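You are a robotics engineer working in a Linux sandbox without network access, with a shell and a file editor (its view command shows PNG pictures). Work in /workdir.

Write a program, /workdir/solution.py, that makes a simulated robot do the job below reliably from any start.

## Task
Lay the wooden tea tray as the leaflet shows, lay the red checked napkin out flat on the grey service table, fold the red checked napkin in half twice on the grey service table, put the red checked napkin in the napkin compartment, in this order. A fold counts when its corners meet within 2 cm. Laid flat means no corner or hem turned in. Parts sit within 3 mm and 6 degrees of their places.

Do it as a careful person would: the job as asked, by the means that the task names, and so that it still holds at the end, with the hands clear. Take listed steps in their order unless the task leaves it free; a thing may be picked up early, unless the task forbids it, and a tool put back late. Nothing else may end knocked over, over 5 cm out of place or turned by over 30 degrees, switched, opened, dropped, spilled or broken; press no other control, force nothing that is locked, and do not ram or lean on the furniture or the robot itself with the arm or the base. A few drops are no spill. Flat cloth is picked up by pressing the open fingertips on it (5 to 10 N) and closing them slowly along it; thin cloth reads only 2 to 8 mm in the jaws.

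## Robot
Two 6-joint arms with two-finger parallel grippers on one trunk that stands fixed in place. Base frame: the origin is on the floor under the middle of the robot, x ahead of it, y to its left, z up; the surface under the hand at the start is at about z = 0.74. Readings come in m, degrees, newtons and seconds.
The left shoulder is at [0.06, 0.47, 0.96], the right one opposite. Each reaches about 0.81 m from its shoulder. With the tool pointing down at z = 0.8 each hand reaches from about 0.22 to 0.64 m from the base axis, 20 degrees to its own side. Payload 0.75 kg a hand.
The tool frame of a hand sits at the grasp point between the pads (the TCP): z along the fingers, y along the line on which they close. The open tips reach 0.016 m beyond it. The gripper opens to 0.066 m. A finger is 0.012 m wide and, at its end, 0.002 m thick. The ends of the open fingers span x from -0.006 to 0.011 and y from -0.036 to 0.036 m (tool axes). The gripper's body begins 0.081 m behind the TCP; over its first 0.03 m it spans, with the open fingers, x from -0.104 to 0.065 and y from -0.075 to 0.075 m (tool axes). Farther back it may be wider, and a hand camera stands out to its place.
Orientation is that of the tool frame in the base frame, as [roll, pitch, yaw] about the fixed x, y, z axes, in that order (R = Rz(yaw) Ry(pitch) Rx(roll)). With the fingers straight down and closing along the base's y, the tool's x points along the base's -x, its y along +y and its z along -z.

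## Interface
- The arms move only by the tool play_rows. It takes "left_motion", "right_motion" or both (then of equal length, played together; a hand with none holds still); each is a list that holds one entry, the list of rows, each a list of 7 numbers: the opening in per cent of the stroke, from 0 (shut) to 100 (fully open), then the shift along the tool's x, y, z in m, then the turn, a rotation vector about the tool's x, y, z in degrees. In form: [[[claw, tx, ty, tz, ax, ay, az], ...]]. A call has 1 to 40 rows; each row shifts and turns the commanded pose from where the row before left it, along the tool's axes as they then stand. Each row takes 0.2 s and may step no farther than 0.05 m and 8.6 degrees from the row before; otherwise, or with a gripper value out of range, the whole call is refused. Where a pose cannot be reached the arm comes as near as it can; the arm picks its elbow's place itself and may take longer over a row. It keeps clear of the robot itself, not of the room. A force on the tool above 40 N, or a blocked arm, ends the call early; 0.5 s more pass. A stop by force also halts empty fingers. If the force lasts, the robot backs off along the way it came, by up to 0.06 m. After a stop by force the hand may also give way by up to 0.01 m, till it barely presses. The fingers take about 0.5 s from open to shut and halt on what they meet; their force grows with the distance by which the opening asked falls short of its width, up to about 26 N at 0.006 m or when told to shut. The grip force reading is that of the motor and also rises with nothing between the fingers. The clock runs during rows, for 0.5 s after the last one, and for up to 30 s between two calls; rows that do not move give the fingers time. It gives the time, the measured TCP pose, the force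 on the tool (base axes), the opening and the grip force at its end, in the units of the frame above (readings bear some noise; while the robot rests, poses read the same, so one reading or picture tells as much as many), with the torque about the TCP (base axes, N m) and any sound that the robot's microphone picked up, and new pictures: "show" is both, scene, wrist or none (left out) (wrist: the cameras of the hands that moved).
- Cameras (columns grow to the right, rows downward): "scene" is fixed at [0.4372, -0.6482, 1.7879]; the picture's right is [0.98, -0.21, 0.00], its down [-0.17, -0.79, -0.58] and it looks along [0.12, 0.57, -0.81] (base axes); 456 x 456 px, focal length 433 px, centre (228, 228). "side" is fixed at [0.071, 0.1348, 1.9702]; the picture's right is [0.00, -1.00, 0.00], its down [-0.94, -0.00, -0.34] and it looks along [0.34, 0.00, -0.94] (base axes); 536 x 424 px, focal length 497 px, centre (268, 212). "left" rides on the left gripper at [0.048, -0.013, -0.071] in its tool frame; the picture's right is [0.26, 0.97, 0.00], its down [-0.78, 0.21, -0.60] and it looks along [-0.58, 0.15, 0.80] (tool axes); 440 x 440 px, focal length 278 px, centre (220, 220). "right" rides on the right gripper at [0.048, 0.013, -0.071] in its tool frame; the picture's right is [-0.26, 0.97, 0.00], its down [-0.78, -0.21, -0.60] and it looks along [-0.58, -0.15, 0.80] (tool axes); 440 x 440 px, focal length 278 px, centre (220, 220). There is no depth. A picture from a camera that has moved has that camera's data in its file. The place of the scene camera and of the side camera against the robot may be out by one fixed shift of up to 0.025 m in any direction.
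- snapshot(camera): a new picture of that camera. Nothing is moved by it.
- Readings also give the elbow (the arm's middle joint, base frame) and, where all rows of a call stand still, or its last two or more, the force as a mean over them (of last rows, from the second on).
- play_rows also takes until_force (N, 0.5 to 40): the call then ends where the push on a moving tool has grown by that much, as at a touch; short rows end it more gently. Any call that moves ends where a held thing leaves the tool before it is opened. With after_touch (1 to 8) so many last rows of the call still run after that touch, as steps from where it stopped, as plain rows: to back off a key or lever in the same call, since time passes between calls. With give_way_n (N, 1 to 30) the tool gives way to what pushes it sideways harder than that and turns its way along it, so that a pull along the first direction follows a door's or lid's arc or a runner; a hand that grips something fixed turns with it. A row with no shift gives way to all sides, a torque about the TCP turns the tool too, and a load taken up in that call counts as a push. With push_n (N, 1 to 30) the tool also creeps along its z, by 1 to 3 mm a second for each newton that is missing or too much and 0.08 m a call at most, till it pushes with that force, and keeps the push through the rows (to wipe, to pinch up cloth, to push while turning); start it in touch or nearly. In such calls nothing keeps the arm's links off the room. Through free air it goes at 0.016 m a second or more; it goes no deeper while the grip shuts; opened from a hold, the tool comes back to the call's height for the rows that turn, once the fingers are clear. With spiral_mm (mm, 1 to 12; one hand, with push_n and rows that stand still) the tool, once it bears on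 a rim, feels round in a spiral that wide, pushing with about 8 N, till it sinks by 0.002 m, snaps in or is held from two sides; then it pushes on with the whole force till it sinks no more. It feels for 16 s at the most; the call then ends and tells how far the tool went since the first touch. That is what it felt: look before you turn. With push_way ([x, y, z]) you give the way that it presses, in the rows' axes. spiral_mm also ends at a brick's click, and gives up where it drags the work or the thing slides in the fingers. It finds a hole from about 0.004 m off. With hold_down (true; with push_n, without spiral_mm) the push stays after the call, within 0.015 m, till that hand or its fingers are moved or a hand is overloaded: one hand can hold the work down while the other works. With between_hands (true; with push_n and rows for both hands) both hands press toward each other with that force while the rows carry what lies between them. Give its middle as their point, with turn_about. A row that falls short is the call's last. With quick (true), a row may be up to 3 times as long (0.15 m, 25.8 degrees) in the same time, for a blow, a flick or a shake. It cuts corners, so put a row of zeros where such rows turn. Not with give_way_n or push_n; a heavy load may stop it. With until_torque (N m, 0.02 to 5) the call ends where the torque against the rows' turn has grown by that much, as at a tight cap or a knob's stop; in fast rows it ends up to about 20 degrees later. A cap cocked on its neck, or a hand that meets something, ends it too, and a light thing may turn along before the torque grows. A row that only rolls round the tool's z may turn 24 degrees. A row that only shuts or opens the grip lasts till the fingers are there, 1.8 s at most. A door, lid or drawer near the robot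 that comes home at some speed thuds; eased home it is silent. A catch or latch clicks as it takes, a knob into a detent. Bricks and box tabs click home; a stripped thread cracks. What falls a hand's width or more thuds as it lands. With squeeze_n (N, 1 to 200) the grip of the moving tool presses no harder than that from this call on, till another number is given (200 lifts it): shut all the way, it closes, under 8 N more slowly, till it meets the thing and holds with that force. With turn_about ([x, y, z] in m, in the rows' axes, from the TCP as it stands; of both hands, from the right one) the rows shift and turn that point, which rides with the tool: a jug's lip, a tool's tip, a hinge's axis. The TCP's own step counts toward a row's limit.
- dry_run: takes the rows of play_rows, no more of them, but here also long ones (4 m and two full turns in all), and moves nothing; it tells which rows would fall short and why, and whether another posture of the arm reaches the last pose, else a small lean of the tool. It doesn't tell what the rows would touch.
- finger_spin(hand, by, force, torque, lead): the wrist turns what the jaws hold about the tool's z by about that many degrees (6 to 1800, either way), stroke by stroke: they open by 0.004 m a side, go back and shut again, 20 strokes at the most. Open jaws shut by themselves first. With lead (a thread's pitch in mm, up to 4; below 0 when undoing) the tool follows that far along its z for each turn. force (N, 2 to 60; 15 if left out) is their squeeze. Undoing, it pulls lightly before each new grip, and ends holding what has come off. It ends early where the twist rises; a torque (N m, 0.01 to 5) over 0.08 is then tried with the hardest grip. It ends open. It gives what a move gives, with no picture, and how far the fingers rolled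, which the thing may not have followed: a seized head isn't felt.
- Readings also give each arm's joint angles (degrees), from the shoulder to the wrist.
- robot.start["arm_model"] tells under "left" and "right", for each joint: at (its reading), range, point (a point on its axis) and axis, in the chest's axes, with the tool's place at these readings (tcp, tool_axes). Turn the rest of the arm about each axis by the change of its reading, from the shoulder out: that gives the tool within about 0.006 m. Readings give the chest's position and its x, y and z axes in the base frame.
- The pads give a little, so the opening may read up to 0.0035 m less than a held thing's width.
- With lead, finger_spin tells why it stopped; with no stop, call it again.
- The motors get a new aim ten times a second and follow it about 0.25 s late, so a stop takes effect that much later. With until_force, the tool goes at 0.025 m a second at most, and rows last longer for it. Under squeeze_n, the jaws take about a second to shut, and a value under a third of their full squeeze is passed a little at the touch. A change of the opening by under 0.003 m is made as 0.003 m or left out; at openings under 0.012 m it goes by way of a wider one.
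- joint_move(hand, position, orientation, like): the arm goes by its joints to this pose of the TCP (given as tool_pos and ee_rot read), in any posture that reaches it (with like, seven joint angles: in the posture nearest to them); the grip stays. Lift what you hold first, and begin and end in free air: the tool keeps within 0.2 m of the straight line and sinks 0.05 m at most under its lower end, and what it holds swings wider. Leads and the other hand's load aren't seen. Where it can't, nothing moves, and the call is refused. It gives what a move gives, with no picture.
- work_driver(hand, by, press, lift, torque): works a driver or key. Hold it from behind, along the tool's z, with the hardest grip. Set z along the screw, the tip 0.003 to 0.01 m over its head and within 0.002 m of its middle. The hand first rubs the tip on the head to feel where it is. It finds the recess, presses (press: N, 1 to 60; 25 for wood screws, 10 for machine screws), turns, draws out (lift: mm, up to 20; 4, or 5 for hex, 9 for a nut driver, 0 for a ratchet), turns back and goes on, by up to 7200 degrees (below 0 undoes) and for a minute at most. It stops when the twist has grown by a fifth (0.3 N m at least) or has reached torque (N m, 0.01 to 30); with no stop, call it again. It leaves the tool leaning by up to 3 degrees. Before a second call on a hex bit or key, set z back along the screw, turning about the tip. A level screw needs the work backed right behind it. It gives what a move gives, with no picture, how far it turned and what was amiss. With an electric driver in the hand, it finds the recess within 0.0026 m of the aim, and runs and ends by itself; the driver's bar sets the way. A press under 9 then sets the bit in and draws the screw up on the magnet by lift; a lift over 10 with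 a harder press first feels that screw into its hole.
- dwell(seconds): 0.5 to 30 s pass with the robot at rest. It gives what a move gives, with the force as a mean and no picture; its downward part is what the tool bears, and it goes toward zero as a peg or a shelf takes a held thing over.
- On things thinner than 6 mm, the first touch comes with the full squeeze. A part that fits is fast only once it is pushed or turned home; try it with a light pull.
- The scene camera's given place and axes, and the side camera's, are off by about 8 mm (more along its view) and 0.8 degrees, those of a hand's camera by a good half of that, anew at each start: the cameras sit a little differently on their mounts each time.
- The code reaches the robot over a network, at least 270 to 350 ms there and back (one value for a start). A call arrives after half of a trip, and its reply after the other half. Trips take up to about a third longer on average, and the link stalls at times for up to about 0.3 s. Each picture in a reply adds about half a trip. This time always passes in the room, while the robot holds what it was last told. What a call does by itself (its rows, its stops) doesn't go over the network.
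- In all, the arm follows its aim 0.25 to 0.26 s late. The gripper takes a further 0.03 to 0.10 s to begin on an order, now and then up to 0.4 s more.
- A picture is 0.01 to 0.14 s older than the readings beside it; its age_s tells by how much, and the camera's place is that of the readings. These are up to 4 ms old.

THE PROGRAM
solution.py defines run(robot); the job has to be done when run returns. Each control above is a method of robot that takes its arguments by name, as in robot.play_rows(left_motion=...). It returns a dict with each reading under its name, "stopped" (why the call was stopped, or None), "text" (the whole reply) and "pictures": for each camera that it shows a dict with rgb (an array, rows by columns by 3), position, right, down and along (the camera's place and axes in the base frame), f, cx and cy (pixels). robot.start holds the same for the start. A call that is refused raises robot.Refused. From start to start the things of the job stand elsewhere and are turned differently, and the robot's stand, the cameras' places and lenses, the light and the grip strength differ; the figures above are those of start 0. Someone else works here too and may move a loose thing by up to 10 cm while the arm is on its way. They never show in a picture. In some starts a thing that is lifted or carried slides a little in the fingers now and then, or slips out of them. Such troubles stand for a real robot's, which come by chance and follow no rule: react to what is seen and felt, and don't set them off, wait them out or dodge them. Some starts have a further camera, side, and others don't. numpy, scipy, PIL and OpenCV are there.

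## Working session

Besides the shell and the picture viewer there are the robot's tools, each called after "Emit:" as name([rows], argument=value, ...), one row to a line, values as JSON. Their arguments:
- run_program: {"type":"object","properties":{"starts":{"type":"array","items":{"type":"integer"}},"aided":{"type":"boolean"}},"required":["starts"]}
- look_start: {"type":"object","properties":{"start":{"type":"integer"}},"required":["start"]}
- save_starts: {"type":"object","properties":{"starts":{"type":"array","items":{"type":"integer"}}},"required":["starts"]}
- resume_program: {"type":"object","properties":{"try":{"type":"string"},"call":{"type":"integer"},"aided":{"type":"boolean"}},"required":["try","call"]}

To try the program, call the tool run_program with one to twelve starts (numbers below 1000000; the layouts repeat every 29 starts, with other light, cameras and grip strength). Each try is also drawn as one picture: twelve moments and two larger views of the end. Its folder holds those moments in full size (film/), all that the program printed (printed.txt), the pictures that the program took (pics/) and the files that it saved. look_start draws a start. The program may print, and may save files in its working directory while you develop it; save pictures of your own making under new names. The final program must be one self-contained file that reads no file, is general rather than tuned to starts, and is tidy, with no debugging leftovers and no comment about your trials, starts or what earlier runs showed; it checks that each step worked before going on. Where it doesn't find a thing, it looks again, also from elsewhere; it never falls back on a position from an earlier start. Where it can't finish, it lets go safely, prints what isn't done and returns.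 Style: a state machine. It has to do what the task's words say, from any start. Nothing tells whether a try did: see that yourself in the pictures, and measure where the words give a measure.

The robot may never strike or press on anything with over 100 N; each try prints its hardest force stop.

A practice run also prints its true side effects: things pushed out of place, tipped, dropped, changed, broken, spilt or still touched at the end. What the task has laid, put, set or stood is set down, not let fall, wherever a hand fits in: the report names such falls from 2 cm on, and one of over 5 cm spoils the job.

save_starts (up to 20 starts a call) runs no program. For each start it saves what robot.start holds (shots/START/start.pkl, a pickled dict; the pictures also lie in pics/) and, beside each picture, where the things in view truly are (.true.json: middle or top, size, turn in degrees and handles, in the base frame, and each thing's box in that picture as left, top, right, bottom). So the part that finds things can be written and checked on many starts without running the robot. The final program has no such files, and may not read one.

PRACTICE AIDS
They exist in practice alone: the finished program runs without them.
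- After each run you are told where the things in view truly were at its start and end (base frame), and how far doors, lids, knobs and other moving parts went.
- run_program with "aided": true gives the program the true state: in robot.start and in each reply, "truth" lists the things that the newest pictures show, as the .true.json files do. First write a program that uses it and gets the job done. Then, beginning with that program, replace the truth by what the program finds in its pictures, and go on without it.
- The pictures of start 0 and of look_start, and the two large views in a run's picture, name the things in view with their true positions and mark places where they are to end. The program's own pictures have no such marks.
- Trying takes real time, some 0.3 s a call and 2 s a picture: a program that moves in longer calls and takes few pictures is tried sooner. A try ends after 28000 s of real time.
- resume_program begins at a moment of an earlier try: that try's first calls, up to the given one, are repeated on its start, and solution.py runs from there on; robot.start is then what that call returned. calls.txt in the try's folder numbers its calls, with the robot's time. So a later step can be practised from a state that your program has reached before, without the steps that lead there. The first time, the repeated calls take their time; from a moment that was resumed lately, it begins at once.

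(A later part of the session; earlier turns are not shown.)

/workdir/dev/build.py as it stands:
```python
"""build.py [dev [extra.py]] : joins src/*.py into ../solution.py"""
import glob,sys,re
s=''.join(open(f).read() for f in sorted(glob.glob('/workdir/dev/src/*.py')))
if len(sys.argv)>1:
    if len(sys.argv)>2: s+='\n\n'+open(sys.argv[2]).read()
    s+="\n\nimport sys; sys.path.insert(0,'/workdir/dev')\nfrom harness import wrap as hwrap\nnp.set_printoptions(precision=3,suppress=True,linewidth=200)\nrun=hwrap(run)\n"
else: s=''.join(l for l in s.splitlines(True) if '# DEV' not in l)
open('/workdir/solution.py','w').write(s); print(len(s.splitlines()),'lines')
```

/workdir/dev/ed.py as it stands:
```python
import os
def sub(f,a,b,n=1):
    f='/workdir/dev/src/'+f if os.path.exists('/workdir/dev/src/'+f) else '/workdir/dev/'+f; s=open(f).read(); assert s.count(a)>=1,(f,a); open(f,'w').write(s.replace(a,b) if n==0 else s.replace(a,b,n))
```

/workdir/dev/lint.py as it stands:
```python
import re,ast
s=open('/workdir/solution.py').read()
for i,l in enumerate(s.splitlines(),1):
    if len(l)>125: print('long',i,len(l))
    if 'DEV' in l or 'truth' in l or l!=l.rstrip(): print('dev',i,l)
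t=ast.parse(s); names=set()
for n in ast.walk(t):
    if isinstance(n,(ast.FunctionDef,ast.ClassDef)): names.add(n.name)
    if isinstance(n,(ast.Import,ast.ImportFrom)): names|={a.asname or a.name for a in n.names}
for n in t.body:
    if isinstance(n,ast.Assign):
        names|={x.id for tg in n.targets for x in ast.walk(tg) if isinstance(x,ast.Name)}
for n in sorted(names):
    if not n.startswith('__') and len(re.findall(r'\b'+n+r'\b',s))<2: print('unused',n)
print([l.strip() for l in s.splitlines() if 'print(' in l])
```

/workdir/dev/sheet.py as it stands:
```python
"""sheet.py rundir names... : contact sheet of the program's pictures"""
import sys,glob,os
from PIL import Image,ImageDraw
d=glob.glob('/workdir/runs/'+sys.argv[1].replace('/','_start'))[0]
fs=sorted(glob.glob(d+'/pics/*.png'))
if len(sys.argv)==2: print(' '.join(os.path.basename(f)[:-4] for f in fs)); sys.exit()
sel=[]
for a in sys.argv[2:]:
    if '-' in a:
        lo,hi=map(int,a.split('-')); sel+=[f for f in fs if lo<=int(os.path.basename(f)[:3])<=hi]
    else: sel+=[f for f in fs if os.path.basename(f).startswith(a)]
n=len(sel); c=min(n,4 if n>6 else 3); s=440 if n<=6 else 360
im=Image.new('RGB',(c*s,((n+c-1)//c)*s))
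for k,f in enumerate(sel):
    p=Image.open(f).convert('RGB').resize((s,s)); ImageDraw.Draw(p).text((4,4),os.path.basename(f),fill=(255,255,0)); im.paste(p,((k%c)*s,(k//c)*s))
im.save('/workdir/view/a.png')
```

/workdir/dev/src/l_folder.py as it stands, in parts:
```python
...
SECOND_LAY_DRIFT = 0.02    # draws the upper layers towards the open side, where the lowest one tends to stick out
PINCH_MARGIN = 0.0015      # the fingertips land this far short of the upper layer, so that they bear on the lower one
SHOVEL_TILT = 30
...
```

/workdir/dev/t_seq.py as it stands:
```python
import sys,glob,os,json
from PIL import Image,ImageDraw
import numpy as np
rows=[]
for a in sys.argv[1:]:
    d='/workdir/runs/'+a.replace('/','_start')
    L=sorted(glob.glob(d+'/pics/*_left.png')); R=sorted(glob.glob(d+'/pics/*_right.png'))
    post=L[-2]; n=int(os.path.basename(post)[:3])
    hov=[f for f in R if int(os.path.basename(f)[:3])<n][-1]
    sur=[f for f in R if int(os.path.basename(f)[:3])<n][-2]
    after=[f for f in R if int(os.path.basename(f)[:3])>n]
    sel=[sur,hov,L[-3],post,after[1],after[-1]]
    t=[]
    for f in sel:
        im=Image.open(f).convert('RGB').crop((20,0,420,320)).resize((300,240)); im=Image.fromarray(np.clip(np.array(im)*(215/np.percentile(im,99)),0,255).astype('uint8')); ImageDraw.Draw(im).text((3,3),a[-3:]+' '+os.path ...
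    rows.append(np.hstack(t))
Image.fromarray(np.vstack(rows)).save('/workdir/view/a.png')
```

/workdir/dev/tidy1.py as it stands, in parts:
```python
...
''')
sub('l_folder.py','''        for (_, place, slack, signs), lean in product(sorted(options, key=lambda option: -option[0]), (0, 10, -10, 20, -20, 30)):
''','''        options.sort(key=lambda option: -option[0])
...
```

Emit:
run_program(starts=[295,296,297,298,299,300,301,302,303,304,305,306], aided=false)

```text
start 295: the program ran to its end; ended at 672 s after 290 calls; force stops 0; side effects: none; picture: runs/059_start295/film.png
truly, at the start (base frame, m): small steel teapot middle [0.539, 0.492, 0.78], turned -147.0 degrees; tea infuser middle [0.453, 0.294, 0.764], turned 158.0 degrees; teapot lid middle [0.654, 0.266, 0.755], turned 88.0 degrees; clay cup middle [0.313, 0.293, 0.771], turned 84.0 degrees; red checked napkin middle [0.437, 0.047, 0.741], its own corners [[0.22, 0.139, 0.741], [0.346, -0.134, 0.779], [0.644, -0.043, 0.741], [0.521, 0.255, 0.741]], 100% lying open; grey service table top [0.57, 0.09, 0.74], turned -90.0 degrees; napkin compartment top [0.369, -0.255, 0.746], turned -90.0 degrees; wooden tea tray middle [0.438, -0.255, 0.753], turned -90.0 degrees; tea tray leaflet middle [0.743, -0.151, 0.873], turned -94.0 degrees
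truly, at the end (base frame, m): small steel teapot middle [0.543, -0.293, 0.788], turned -90.0 degrees; tea infuser middle [0.541, -0.291, 0.797], turned 78.0 degrees; teapot lid middle [0.542, -0.29, 0.829], turned 9.0 degrees; clay cup middle [0.541, -0.181, 0.779], turned 44.0 degrees; red checked napkin middle [0.372, -0.267, 0.751], its own corners [[0.449, -0.189, 0.747], [0.442, -0.19, 0.75], [0.445, -0.188, 0.749], [0.438, -0.184, 0.748]], 26% lying open; grey service table top [0.57, 0.09, 0.74], turned -90.0 degrees; napkin compartment top [0.369, -0.255, 0.746], turned -90.0 degrees; wooden tea tray middle [0.438, -0.255, 0.753], turned -90.0 degrees
Done.

start 296: the program ran to its end; ended at 710 s after 323 calls; force stops 0; side effects: none; picture: runs/059_start296/film.png
truly, at the start (base frame, m): small steel teapot middle [0.632, 0.411, 0.78], turned -107.0 degrees; tea infuser middle [0.369, 0.424, 0.764], turned -143.0 degrees; teapot lid middle [0.504, 0.427, 0.755], turned -7.0 degrees; clay cup middle [0.445, 0.268, 0.771], turned -31.0 degrees; red checked napkin middle [0.382, 0.054, 0.74], its own corners [[0.22, 0.226, 0.741], [0.213, -0.097, 0.74], [0.536, -0.111, 0.741], [0.543, 0.212, 0.741]], 100% lying open; grey service table top [0.57, 0.09, 0.74], turned -90.0 degrees; napkin compartment top [0.369, -0.255, 0.746], turned -90.0 degrees; wooden tea tray middle [0.438, -0.255, 0.753], turned -90.0 degrees
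truly, at the end (base frame, m): small steel teapot middle [0.541, -0.293, 0.788], turned -88.0 degrees; tea infuser middle [0.54, -0.291, 0.797], turned 123.0 degrees; teapot lid middle [0.541, -0.291, 0.829], turned -96.0 degrees; clay cup middle [0.54, -0.181, 0.779], turned -64.0 degrees; red checked napkin middle [0.363, -0.267, 0.751], its own corners [[0.439, -0.191, 0.747], [0.431, -0.187, 0.75], [0.431, -0.188, 0.748], [0.435, -0.187, 0.747]], 26% lying open; grey service table top [0.57, 0.09, 0.74], turned -90.0 degrees; napkin compartment top [0.369, -0.255, 0.746], turned -90.0 degrees; wooden tea tray middle [0.438, -0.255, 0.753], turned -90.0 degrees
place_part: the cup is not in the hand (stopped in row 5 (right hand): the held thing left the tool; the commanded pose is now the measured one)
Done.

start 297: the program ran to its end; ended at 712 s after 329 calls; force stops 0; side effects: none; picture: runs/059_start297/film.png
truly, at the start (base frame, m): small steel teapot middle [0.444, 0.266, 0.78], turned -73.0 degrees; tea infuser middle [0.314, 0.29, 0.764], turned 110.0 degrees; teapot lid middle [0.454, 0.403, 0.755], turned -89.0 degrees; clay cup middle [0.693, 0.258, 0.771], turned 122.0 degrees; red checked napkin middle [0.438, 0.034, 0.74], its own corners [[0.239, 0.162, 0.741], [0.31, -0.154, 0.741], [0.626, -0.089, 0.741], [0.555, 0.226, 0.741]], 100% lying open; grey service table top [0.52, 0.04, 0.74], turned -90.0 degrees; napkin compartment top [0.319, -0.305, 0.746], turned -90.0 degrees; wooden tea tray middle [0.388, -0.305, 0.753], turned -90.0 degrees; tea tray leaflet middle [0.751, -0.067, 0.873], turned -90.0 degrees
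truly, at the end (base frame, m): small steel teapot middle [0.491, -0.345, 0.788], turned -92.0 degrees; tea infuser middle [0.492, -0.342, 0.797], turned 38.0 degrees; teapot lid middle [0.492, -0.342, 0.829], turned 171.0 degrees; clay cup middle [0.491, -0.231, 0.779], turned 72.0 degrees; red checked napkin middle [0.326, -0.293, 0.749], its own corners [[0.404, -0.211, 0.747], [0.397, -0.213, 0.749], [0.384, -0.208, 0.748], [0.395, -0.209, 0.747]], 27% lying open; grey service table top [0.52, 0.04, 0.74], turned -90.0 degrees; napkin compartment top [0.319, -0.305, 0.746], turned -90.0 degrees; wooden tea tray middle [0.388, -0.305, 0.753], turned -90.0 degrees
fold_again: the pinches of 3.1 and 4.4 mm haven't taken the napkin as they should
Done.

start 298: the program ran to its end; ended at 867 s after 353 calls; force stops 0; side effects: none; picture: runs/059_start298/film.png
truly, at the start (base frame, m): small steel teapot middle [0.56, 0.443, 0.78], turned 32.0 degrees; tea infuser middle [0.292, 0.388, 0.764], turned -69.0 degrees; teapot lid middle [0.387, 0.442, 0.755], turned -68.0 degrees; clay cup middle [0.42, 0.318, 0.771], turned -158.0 degrees; red checked napkin middle [0.433, 0.08, 0.741], its own corners [[0.254, 0.235, 0.741], [0.279, -0.087, 0.741], [0.601, -0.069, 0.744], [0.577, 0.253, 0.741]], 100% lying open; grey service table top [0.52, 0.04, 0.74], turned -90.0 degrees; napkin compartment top [0.319, -0.305, 0.746], turned -90.0 degrees; wooden tea tray middle [0.388, -0.305, 0.753], turned -90.0 degrees; tea tray leaflet middle [0.704, -0.167, 0.873], turned -83.0 degrees
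truly, at the end (base frame, m): small steel teapot middle [0.492, -0.343, 0.788], turned -91.0 degrees; tea infuser middle [0.492, -0.34, 0.797], turned -148.0 degrees; teapot lid middle [0.492, -0.339, 0.829], turned -169.0 degrees; clay cup middle [0.49, -0.232, 0.779], turned 151.0 degrees; red checked napkin middle [0.323, -0.305, 0.752], its own corners [[0.4, -0.231, 0.747], [0.393, -0.226, 0.751], [0.395, -0.225, 0.748], [0.393, -0.225, 0.747]], 26% lying open; grey service table top [0.52, 0.04, 0.74], turned -90.0 degrees; napkin compartment top [0.319, -0.305, 0.746], turned -90.0 degrees; wooden tea tray middle [0.388, -0.305, 0.753], turned -90.0 degrees
place_part: the teapot is not in the hand (stopped in row 10 (right hand): the held thing left the tool; the commanded pose is now the measured one)
place_part: the teapot is not where it was
place_part: the hand doesn't get down round the teapot
Done.

start 299: the program ran to its end; ended at 713 s after 319 calls; force stops 0; side effects: none; picture: runs/059_start299/film.png
truly, at the start (base frame, m): small steel teapot middle [0.533, 0.534, 0.78], turned -125.0 degrees; tea infuser middle [0.425, 0.307, 0.764], turned 35.0 degrees; teapot lid middle [0.285, 0.337, 0.755], turned 0.0 degrees; clay cup middle [0.36, 0.516, 0.771], turned 153.0 degrees; red checked napkin middle [0.439, 0.065, 0.74], its own corners [[0.236, 0.186, 0.741], [0.317, -0.126, 0.741], [0.631, -0.052, 0.741], [0.55, 0.261, 0.741]], 100% lying open; grey service table top [0.57, 0.09, 0.74], turned -90.0 degrees; napkin compartment top [0.369, -0.255, 0.746], turned -90.0 degrees; wooden tea tray middle [0.438, -0.255, 0.753], turned -90.0 degrees
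truly, at the end (base frame, m): small steel teapot middle [0.54, -0.294, 0.788], turned -90.0 degrees; tea infuser middle [0.541, -0.292, 0.797], turned -56.0 degrees; teapot lid middle [0.54, -0.291, 0.829], turned -71.0 degrees; clay cup middle [0.541, -0.181, 0.779], turned 73.0 degrees; red checked napkin middle [0.376, -0.255, 0.749], its own corners [[0.463, -0.183, 0.747], [0.455, -0.186, 0.75], [0.453, -0.183, 0.749], [0.453, -0.182, 0.748]], 26% lying open; grey service table top [0.57, 0.09, 0.74], turned -90.0 degrees; napkin compartment top [0.369, -0.255, 0.746], turned -90.0 degrees; wooden tea tray middle [0.438, -0.255, 0.753], turned -90.0 degrees
place_part: the infuser is not in the hand (stopped in row 4 (right hand): the held thing left the tool; the commanded pose is now the measured one)
Done.

start 300: the program ran to its end; ended at 702 s after 300 calls; force stops 0; side effects: none; picture: runs/059_start300/film.png
truly, at the start (base frame, m): small steel teapot middle [0.668, 0.233, 0.78], turned 18.0 degrees; tea infuser middle [0.474, 0.214, 0.764], turned -36.0 degrees; teapot lid middle [0.388, 0.38, 0.755], turned 98.0 degrees; clay cup middle [0.506, 0.352, 0.771], turned -106.0 degrees; red checked napkin middle [0.382, -0.008, 0.74], its own corners [[0.198, 0.141, 0.741], [0.233, -0.18, 0.741], [0.555, -0.151, 0.741], [0.52, 0.17, 0.741]], 100% lying open; grey service table top [0.52, 0.04, 0.74], turned -90.0 degrees; napkin compartment top [0.319, -0.305, 0.746], turned -90.0 degrees; wooden tea tray middle [0.388, -0.305, 0.753], turned -90.0 degrees
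truly, at the end (base frame, m): small steel teapot middle [0.491, -0.344, 0.788], turned -92.0 degrees; tea infuser middle [0.492, -0.34, 0.797], turned -107.0 degrees; teapot lid middle [0.492, -0.34, 0.829], turned 19.0 degrees; clay cup middle [0.49, -0.231, 0.779], turned -154.0 degrees; red checked napkin middle [0.323, -0.299, 0.749], its own corners [[0.405, -0.221, 0.747], [0.402, -0.226, 0.749], [0.392, -0.222, 0.749], [0.399, -0.22, 0.747]], 26% lying open; grey service table top [0.52, 0.04, 0.74], turned -90.0 degrees; napkin compartment top [0.319, -0.305, 0.746], turned -90.0 degrees; wooden tea tray middle [0.388, -0.305, 0.753], turned -90.0 degrees
Done.

start 301: the program ran to its end; ended at 822 s after 361 calls; force stops 0; side effects: none; picture: runs/059_start301/film.png
truly, at the start (base frame, m): small steel teapot middle [0.554, 0.366, 0.78], turned 119.0 degrees; tea infuser middle [0.407, 0.376, 0.764], turned -174.0 degrees; teapot lid middle [0.228, 0.207, 0.755], turned -99.0 degrees; clay cup middle [0.293, 0.43, 0.771], turned -39.0 degrees; red checked napkin middle [0.421, 0.075, 0.74], its own corners [[0.322, 0.29, 0.741], [0.212, -0.014, 0.741], [0.514, -0.13, 0.741], [0.624, 0.174, 0.741]], 100% lying open; grey service table top [0.52, 0.04, 0.74], turned -90.0 degrees; napkin compartment top [0.319, -0.305, 0.746], turned -90.0 degrees; wooden tea tray middle [0.388, -0.305, 0.753], turned -90.0 degrees; tea tray leaflet middle [0.698, -0.271, 0.873], turned -88.0 degrees
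truly, at the end (base frame, m): small steel teapot middle [0.49, -0.342, 0.788], turned -88.0 degrees; tea infuser middle [0.491, -0.339, 0.797], turned 100.0 degrees; teapot lid middle [0.491, -0.34, 0.829], turned -140.0 degrees; clay cup middle [0.491, -0.23, 0.779], turned -102.0 degrees; red checked napkin middle [0.33, -0.304, 0.75], its own corners [[0.407, -0.24, 0.747], [0.408, -0.225, 0.749], [0.405, -0.214, 0.747], [0.404, -0.242, 0.747]], 27% lying open; grey service table top [0.52, 0.04, 0.74], turned -90.0 degrees; napkin compartment top [0.319, -0.305, 0.746], turned -90.0 degrees; wooden tea tray middle [0.388, -0.305, 0.753], turned -90.0 degrees; tea tray leaflet middle [0.698, -0.271, 0.873], turned -88.0 degrees
hand_over: the cup is not in the hand (stopped in row 9 (left hand): the held thing left the tool; the commanded pose is now the measured one)
fold_again: the pinches of 2.9 and 8.0 mm haven't taken the napkin as they should
Done.

start 302: the program ran to its end; ended at 773 s after 340 calls; force stops 0; side effects: none; picture: runs/059_start302/film.png
truly, at the start (base frame, m): small steel teapot middle [0.331, 0.482, 0.78], turned 155.0 degrees; tea infuser middle [0.491, 0.342, 0.764], turned 35.0 degrees; teapot lid middle [0.369, 0.279, 0.755], turned -64.0 degrees; clay cup middle [0.28, 0.373, 0.771], turned -2.0 degrees; red checked napkin middle [0.395, 0.083, 0.74], its own corners [[0.233, 0.255, 0.741], [0.226, -0.068, 0.741], [0.548, -0.082, 0.741], [0.556, 0.241, 0.741]], 100% lying open; grey service table top [0.52, 0.09, 0.74], turned -90.0 degrees; napkin compartment top [0.319, -0.255, 0.746], turned -90.0 degrees; wooden tea tray middle [0.388, -0.255, 0.753], turned -90.0 degrees
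truly, at the end (base frame, m): small steel teapot middle [0.49, -0.294, 0.788], turned -90.0 degrees; tea infuser middle [0.491, -0.292, 0.797], turned -45.0 degrees; teapot lid middle [0.491, -0.292, 0.829], turned -135.0 degrees; clay cup middle [0.49, -0.182, 0.779], turned -60.0 degrees; red checked napkin middle [0.32, -0.263, 0.752], its own corners [[0.397, -0.186, 0.747], [0.389, -0.189, 0.75], [0.396, -0.189, 0.749], [0.393, -0.187, 0.748]], 25% lying open; grey service table top [0.52, 0.09, 0.74], turned -90.0 degrees; napkin compartment top [0.319, -0.255, 0.746], turned -90.0 degrees; wooden tea tray middle [0.388, -0.255, 0.753], turned -90.0 degrees
fold_once: the pinches of 4.8 and 9.2 mm haven't taken the napkin as they should
Done.

start 303: the program ran to its end; ended at 764 s after 343 calls; force stops 1, the hardest at 40 N; side effects: none; picture: runs/059_start303/film.png
truly, at the start (base frame, m): small steel teapot middle [0.623, 0.293, 0.78], turned 59.0 degrees; tea infuser middle [0.477, 0.291, 0.764], turned 32.0 degrees; teapot lid middle [0.391, 0.471, 0.755], turned -51.0 degrees; clay cup middle [0.252, 0.272, 0.771], turned -36.0 degrees; red checked napkin middle [0.444, 0.046, 0.74], its own corners [[0.248, 0.178, 0.741], [0.311, -0.138, 0.741], [0.629, -0.081, 0.741], [0.566, 0.236, 0.741]], 100% lying open; grey service table top [0.52, 0.04, 0.74], turned -90.0 degrees; napkin compartment top [0.319, -0.305, 0.746], turned -90.0 degrees; wooden tea tray middle [0.388, -0.305, 0.753], turned -90.0 degrees
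truly, at the end (base frame, m): small steel teapot middle [0.492, -0.344, 0.788], turned -89.0 degrees; tea infuser middle [0.492, -0.342, 0.797], turned -53.0 degrees; teapot lid middle [0.492, -0.342, 0.829], turned -145.0 degrees; clay cup middle [0.491, -0.23, 0.779], turned -67.0 degrees; red checked napkin middle [0.329, -0.298, 0.75], its own corners [[0.402, -0.228, 0.747], [0.408, -0.217, 0.747], [0.397, -0.208, 0.747], [0.41, -0.242, 0.747]], 30% lying open; grey service table top [0.52, 0.04, 0.74], turned -90.0 degrees; napkin compartment top [0.319, -0.305, 0.746], turned -90.0 degrees; wooden tea tray middle [0.388, -0.305, 0.753], turned -90.0 degrees
even_corners: the hands were stopped: stopped in row 2 (right hand): the force on the tool passed its limit at 40 N (the readings are from after the stop); the commanded pose is now the measured one
Done.

start 304: the program ran to its end; ended at 727 s after 327 calls; force stops 0; side effects: none; picture: runs/059_start304/film.png
truly, at the start (base frame, m): small steel teapot middle [0.459, 0.448, 0.78], turned -82.0 degrees; tea infuser middle [0.294, 0.391, 0.764], turned 102.0 degrees; teapot lid middle [0.433, 0.311, 0.755], turned 35.0 degrees; clay cup middle [0.323, 0.486, 0.771], turned -23.0 degrees; red checked napkin middle [0.386, 0.087, 0.74], its own corners [[0.193, 0.219, 0.729], [0.252, -0.097, 0.741], [0.57, -0.041, 0.741], [0.509, 0.276, 0.741]], 100% lying open; grey service table top [0.57, 0.09, 0.74], turned -90.0 degrees; napkin compartment top [0.369, -0.255, 0.746], turned -90.0 degrees; wooden tea tray middle [0.438, -0.255, 0.753], turned -90.0 degrees
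truly, at the end (base frame, m): small steel teapot middle [0.541, -0.293, 0.788], turned -92.0 degrees; tea infuser middle [0.541, -0.291, 0.797], turned 19.0 degrees; teapot lid middle [0.541, -0.29, 0.829], turned -46.0 degrees; clay cup middle [0.54, -0.182, 0.779], turned -94.0 degrees; red checked napkin middle [0.374, -0.269, 0.751], its own corners [[0.435, -0.194, 0.747], [0.464, -0.198, 0.747], [0.461, -0.188, 0.747], [0.427, -0.189, 0.747]], 28% lying open; grey service table top [0.57, 0.09, 0.74], turned -90.0 degrees; napkin compartment top [0.369, -0.255, 0.746], turned -90.0 degrees; wooden tea tray middle [0.438, -0.255, 0.753], turned -90.0 degrees
fold_again: the pinches of 4.3 and 2.7 mm haven't taken the napkin as they should
Done.

start 305: the program ran to its end; ended at 767 s after 372 calls; force stops 0; side effects: none; picture: runs/059_start305/film.png
truly, at the start (base frame, m): small steel teapot middle [0.591, 0.38, 0.78], turned -140.0 degrees; tea infuser middle [0.345, 0.328, 0.764], turned -103.0 degrees; teapot lid middle [0.457, 0.404, 0.755], turned -177.0 degrees; clay cup middle [0.439, 0.546, 0.771], turned 44.0 degrees; red checked napkin middle [0.467, 0.069, 0.74], its own corners [[0.267, 0.196, 0.741], [0.339, -0.119, 0.741], [0.655, -0.053, 0.746], [0.583, 0.262, 0.741]], 100% lying open; grey service table top [0.57, 0.09, 0.74], turned -90.0 degrees; napkin compartment top [0.369, -0.255, 0.746], turned -90.0 degrees; wooden tea tray middle [0.438, -0.255, 0.753], turned -90.0 degrees
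truly, at the end (base frame, m): small steel teapot middle [0.542, -0.294, 0.788], turned -89.0 degrees; tea infuser middle [0.541, -0.291, 0.797], turned -173.0 degrees; teapot lid middle [0.542, -0.291, 0.829], turned 96.0 degrees; clay cup middle [0.542, -0.181, 0.779], turned 19.0 degrees; red checked napkin middle [0.367, -0.26, 0.752], its own corners [[0.407, -0.186, 0.747], [0.443, -0.181, 0.748], [0.445, -0.172, 0.747], [0.439, -0.193, 0.747]], 27% lying open; grey service table top [0.57, 0.09, 0.74], turned -90.0 degrees; napkin compartment top [0.369, -0.255, 0.746], turned -90.0 degrees; wooden tea tray middle [0.438, -0.255, 0.753], turned -90.0 degrees
place_part: the lid is not in the hand (stopped in row 9 (right hand): the held thing left the tool; the commanded pose is now the measured one)
Done.

start 306: the program ran to its end; ended at 776 s after 358 calls; force stops 0; side effects: none; picture: runs/059_start306/film.png
truly, at the start (base frame, m): small steel teapot middle [0.456, 0.462, 0.78], turned 22.0 degrees; tea infuser middle [0.442, 0.28, 0.764], turned -171.0 degrees; teapot lid middle [0.23, 0.309, 0.755], turned -72.0 degrees; clay cup middle [0.353, 0.308, 0.771], turned -106.0 degrees; red checked napkin middle [0.442, 0.073, 0.74], its own corners [[0.253, 0.215, 0.741], [0.3, -0.104, 0.741], [0.62, -0.064, 0.741], [0.573, 0.256, 0.741]], 100% lying open; grey service table top [0.52, 0.04, 0.74], turned -90.0 degrees; napkin compartment top [0.319, -0.305, 0.746], turned -90.0 degrees; wooden tea tray middle [0.388, -0.305, 0.753], turned -90.0 degrees; tea tray leaflet middle [0.72, -0.075, 0.873], turned -87.0 degrees
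truly, at the end (base frame, m): small steel teapot middle [0.489, -0.345, 0.788], turned -90.0 degrees; tea infuser middle [0.49, -0.341, 0.797], turned 128.0 degrees; teapot lid middle [0.49, -0.342, 0.829], turned -138.0 degrees; clay cup middle [0.49, -0.231, 0.779], turned -159.0 degrees; red checked napkin middle [0.31, -0.318, 0.754], its own corners [[0.38, -0.242, 0.747], [0.373, -0.24, 0.75], [0.376, -0.237, 0.749], [0.374, -0.236, 0.747]], 23% lying open; grey service table top [0.52, 0.04, 0.74], turned -90.0 degrees; napkin compartment top [0.319, -0.305, 0.746], turned -90.0 degrees; wooden tea tray middle [0.388, -0.305, 0.753], turned -90.0 degrees
Done.
```

```bash
cd /workdir/dev; md5sum ../solution.py; python3 t_seq.py 059/303 059/305 059/304 059/301 059/297 059/306
```

```text
5793c80497fee6546b6e5c06c8197dea  ../solution.py
```

View /workdir/view/a.png

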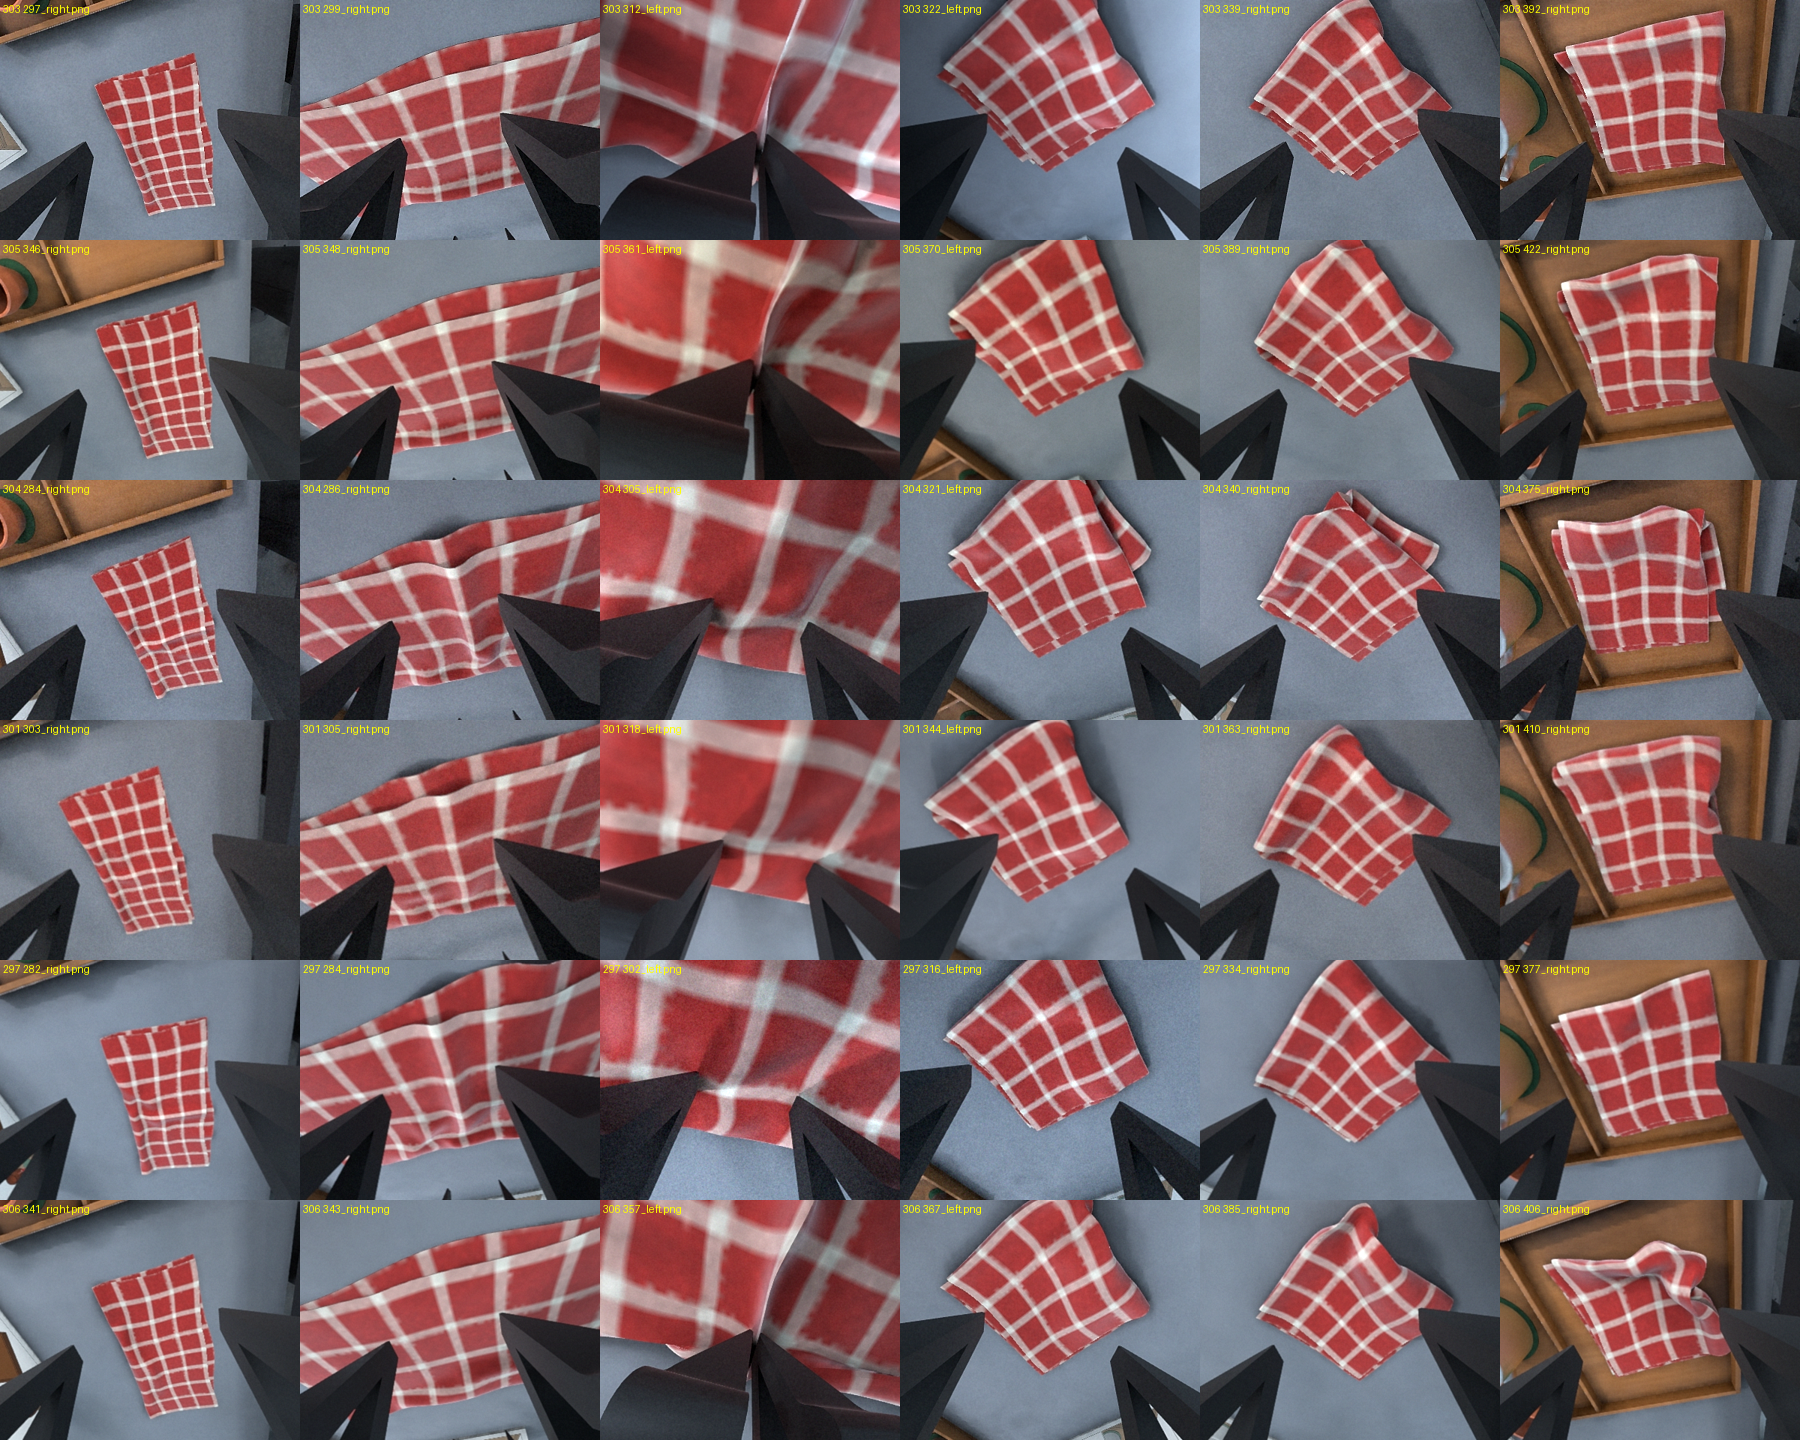

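```bash
cd /workdir/dev; python3 - <<'E'
from ed import sub
sub('l_folder.py','PINCH_MARGIN = 0.0015      #','PINCH_MARGIN = 0.0025      #')
E
tail -32 /workdir/runs/059_start303/calls.txt | tr '\n' ';'; echo; python3 sheet.py 059/303 | tr ' ' '\n' | tail -10 | tr '\n' ' '; python3 sheet.py 059/303 370-400; grep -n "def rise" -A16 src/*.py; grep -h "pull " /workdir/runs/05[0123]_start*/out.txt | head -12
```

```text
312 690.8 s play_rows;313 693.1 s play_rows;314 696.7 s play_rows;315 701.2 s play_rows;316 702.4 s play_rows;317 703.6 s play_rows;318 705.7 s play_rows;319 707.1 s play_rows;320 708.7 s play_rows;321 711.5 s play_rows;322 713.9 s play_rows;323 717.4 s play_rows;324 721.9 s play_rows;325 723.1 s play_rows;326 724.3 s play_rows;327 726.4 s play_rows;328 727.8 s play_rows;329 728.9 s play_rows;330 730.4 s play_rows;331 732.8 s play_rows;332 735.1 s play_rows;333 738.7 s play_rows;334 743.2 s play_rows;335 744.5 s play_rows;336 745.7 s play_rows;337 747.7 s play_rows;338 749.1 s play_rows;339 750.8 s play_rows;340 753.6 s play_rows;341 755.9 s play_rows;342 759.4 s play_rows;343 763.3 s play_rows;
339_right 340_right 362_right 363_right 371_right 372_right 382_right 383_right 391_right 392_right src/i_handling.py:35:    def rise(self, centres, radii, margin=0.012, extra=0.0):
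src/i_handling.py-36-        """How far balls have to be lifted to clear these, the robot's platform and the leaflet behind the tray."""
src/i_handling.py-37-        local, reach = self.tray.inverse()(centres), radii + margin
src/i_handling.py-38-        tops = [(centres[:, 0] - radii < PLATFORM_FRONT + margin / 2) * PLATFORM_TOP,
src/i_handling.py-39-                (np.max(np.abs(local[:, :2]) - TRAY_HALF, 1) < reach) * (TABLE_Z + TRAY_HEIGHT),
src/i_handling.py-40-                (centres[:, 1] < 0.12) * (TABLE_Z + 2.3 * (local[:, 0] + 0.65 * radii - TRAY_HALF[0] - 0.005))]
src/i_handling.py-41-        for part, pose in self.parts.items():
src/i_handling.py-42-            for centre, radius in zip(*part_balls(part, pose)):
src/i_handling.py-43-                tops.append((np.linalg.norm((centres - centre)[:, :2], axis=1) < reach + radius) * (pose.p[2] + part.height))
src/i_handling.py-44-        tops = np.max(tops, 0)
src/i_handling.py-45-        return float(np.max((tops + reach + extra - centres[:, 2]) * (tops > TABLE_Z), initial=0.0))
src/i_handling.py-46-
src/i_handling.py-47-
src/i_handling.py-48-def awkwardness(hand, pose, opening, room):
src/i_handling.py-49-    """A cost for having the hand at a pose; infinite where it can't be there."""
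src/i_handling.py-50-    if not within_reach(hand, pose):
src/i_handling.py-51-        return np.inf
   pull 10,2 rise 19 [ 0.  0. -1.]
   pull 8,1 rise 19 [ 0.  0. -1.]
   pull 2,9 rise 19 [ 0.  0. -1.]
   pull 12,9 rise 19 [ 0.  0. -1.]
   pull 8,8 rise 19 [ 0.  0. -1.]
   pull 12,1 rise 19 [ 0.  0. -1.]
   pull -5,8 rise 19 [ 0.  0. -1.]
   pull -5,9 rise 19 [ 0.  0. -1.]
   pull -5,8 rise 19 [ 0.  0. -1.]
   pull 7,2 rise 19 [ 0.  0. -1.]
   pull 10,1 rise 19 [ 0.  0. -1.]
   pull 14,5 rise 19 [ 0.  0. -1.]
```

View /workdir/view/a.png

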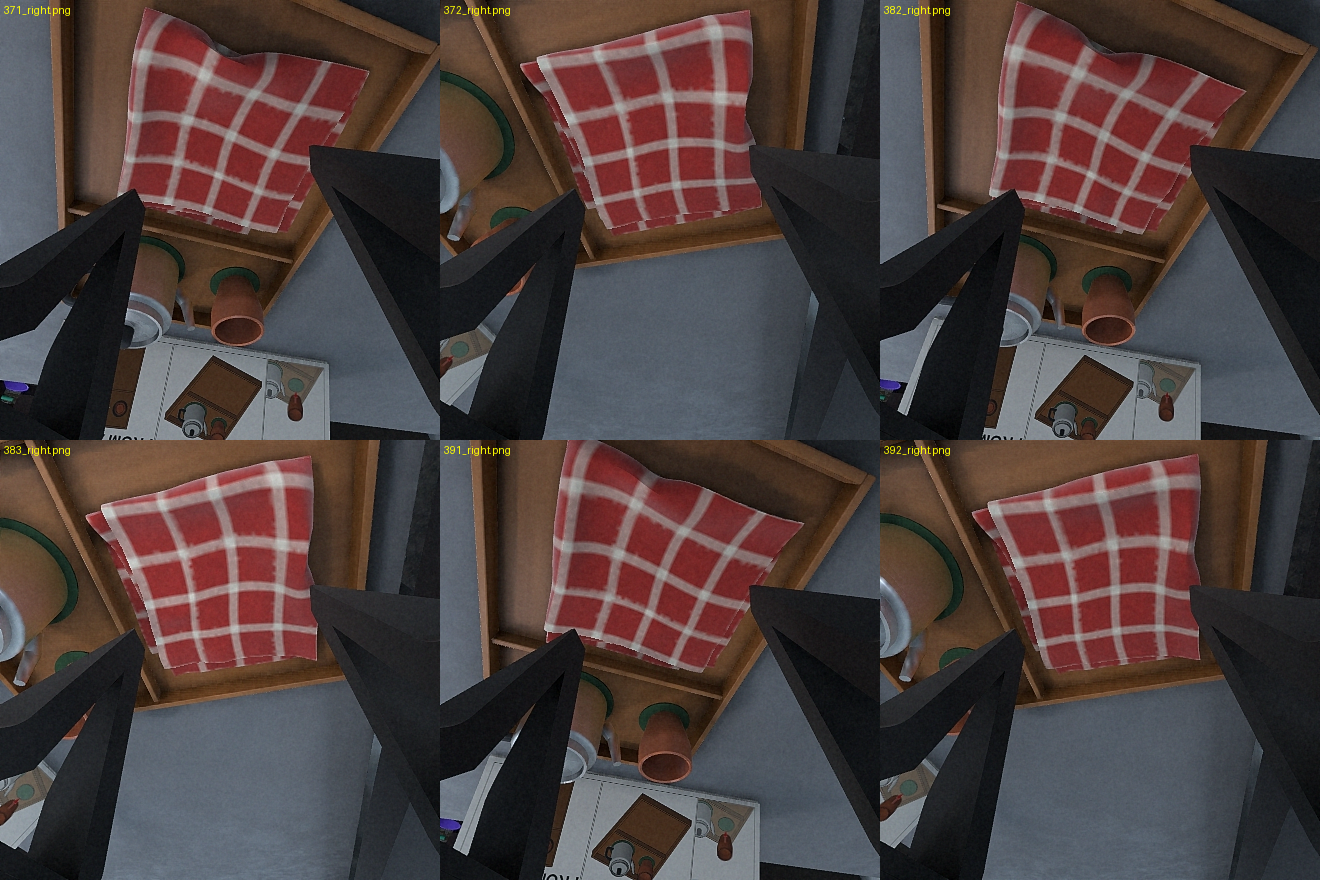

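```bash
cd /workdir/dev; python3 build.py; python3 lint.py; diff old/solution_058.py ../solution.py; cp ../solution.py old/solution_060.py; md5sum ../solution.py
```

```text
2194 lines
['print(f"{state}: {trouble}")', 'print("Not done: " + "; ".join(STEPS[job.steps_done:]) if job.steps_done < len(STEPS) else "Done.")']
1622c1622
< PINCH_MARGIN = 0.0015      # the fingertips land this far short of the upper layer, so that they bear on the lower one
---
> PINCH_MARGIN = 0.0025      # the fingertips land this far short of the upper layer, so that they bear on the lower one
808d21e935ddc4cf131df0c965e06cf5  ../solution.py
```

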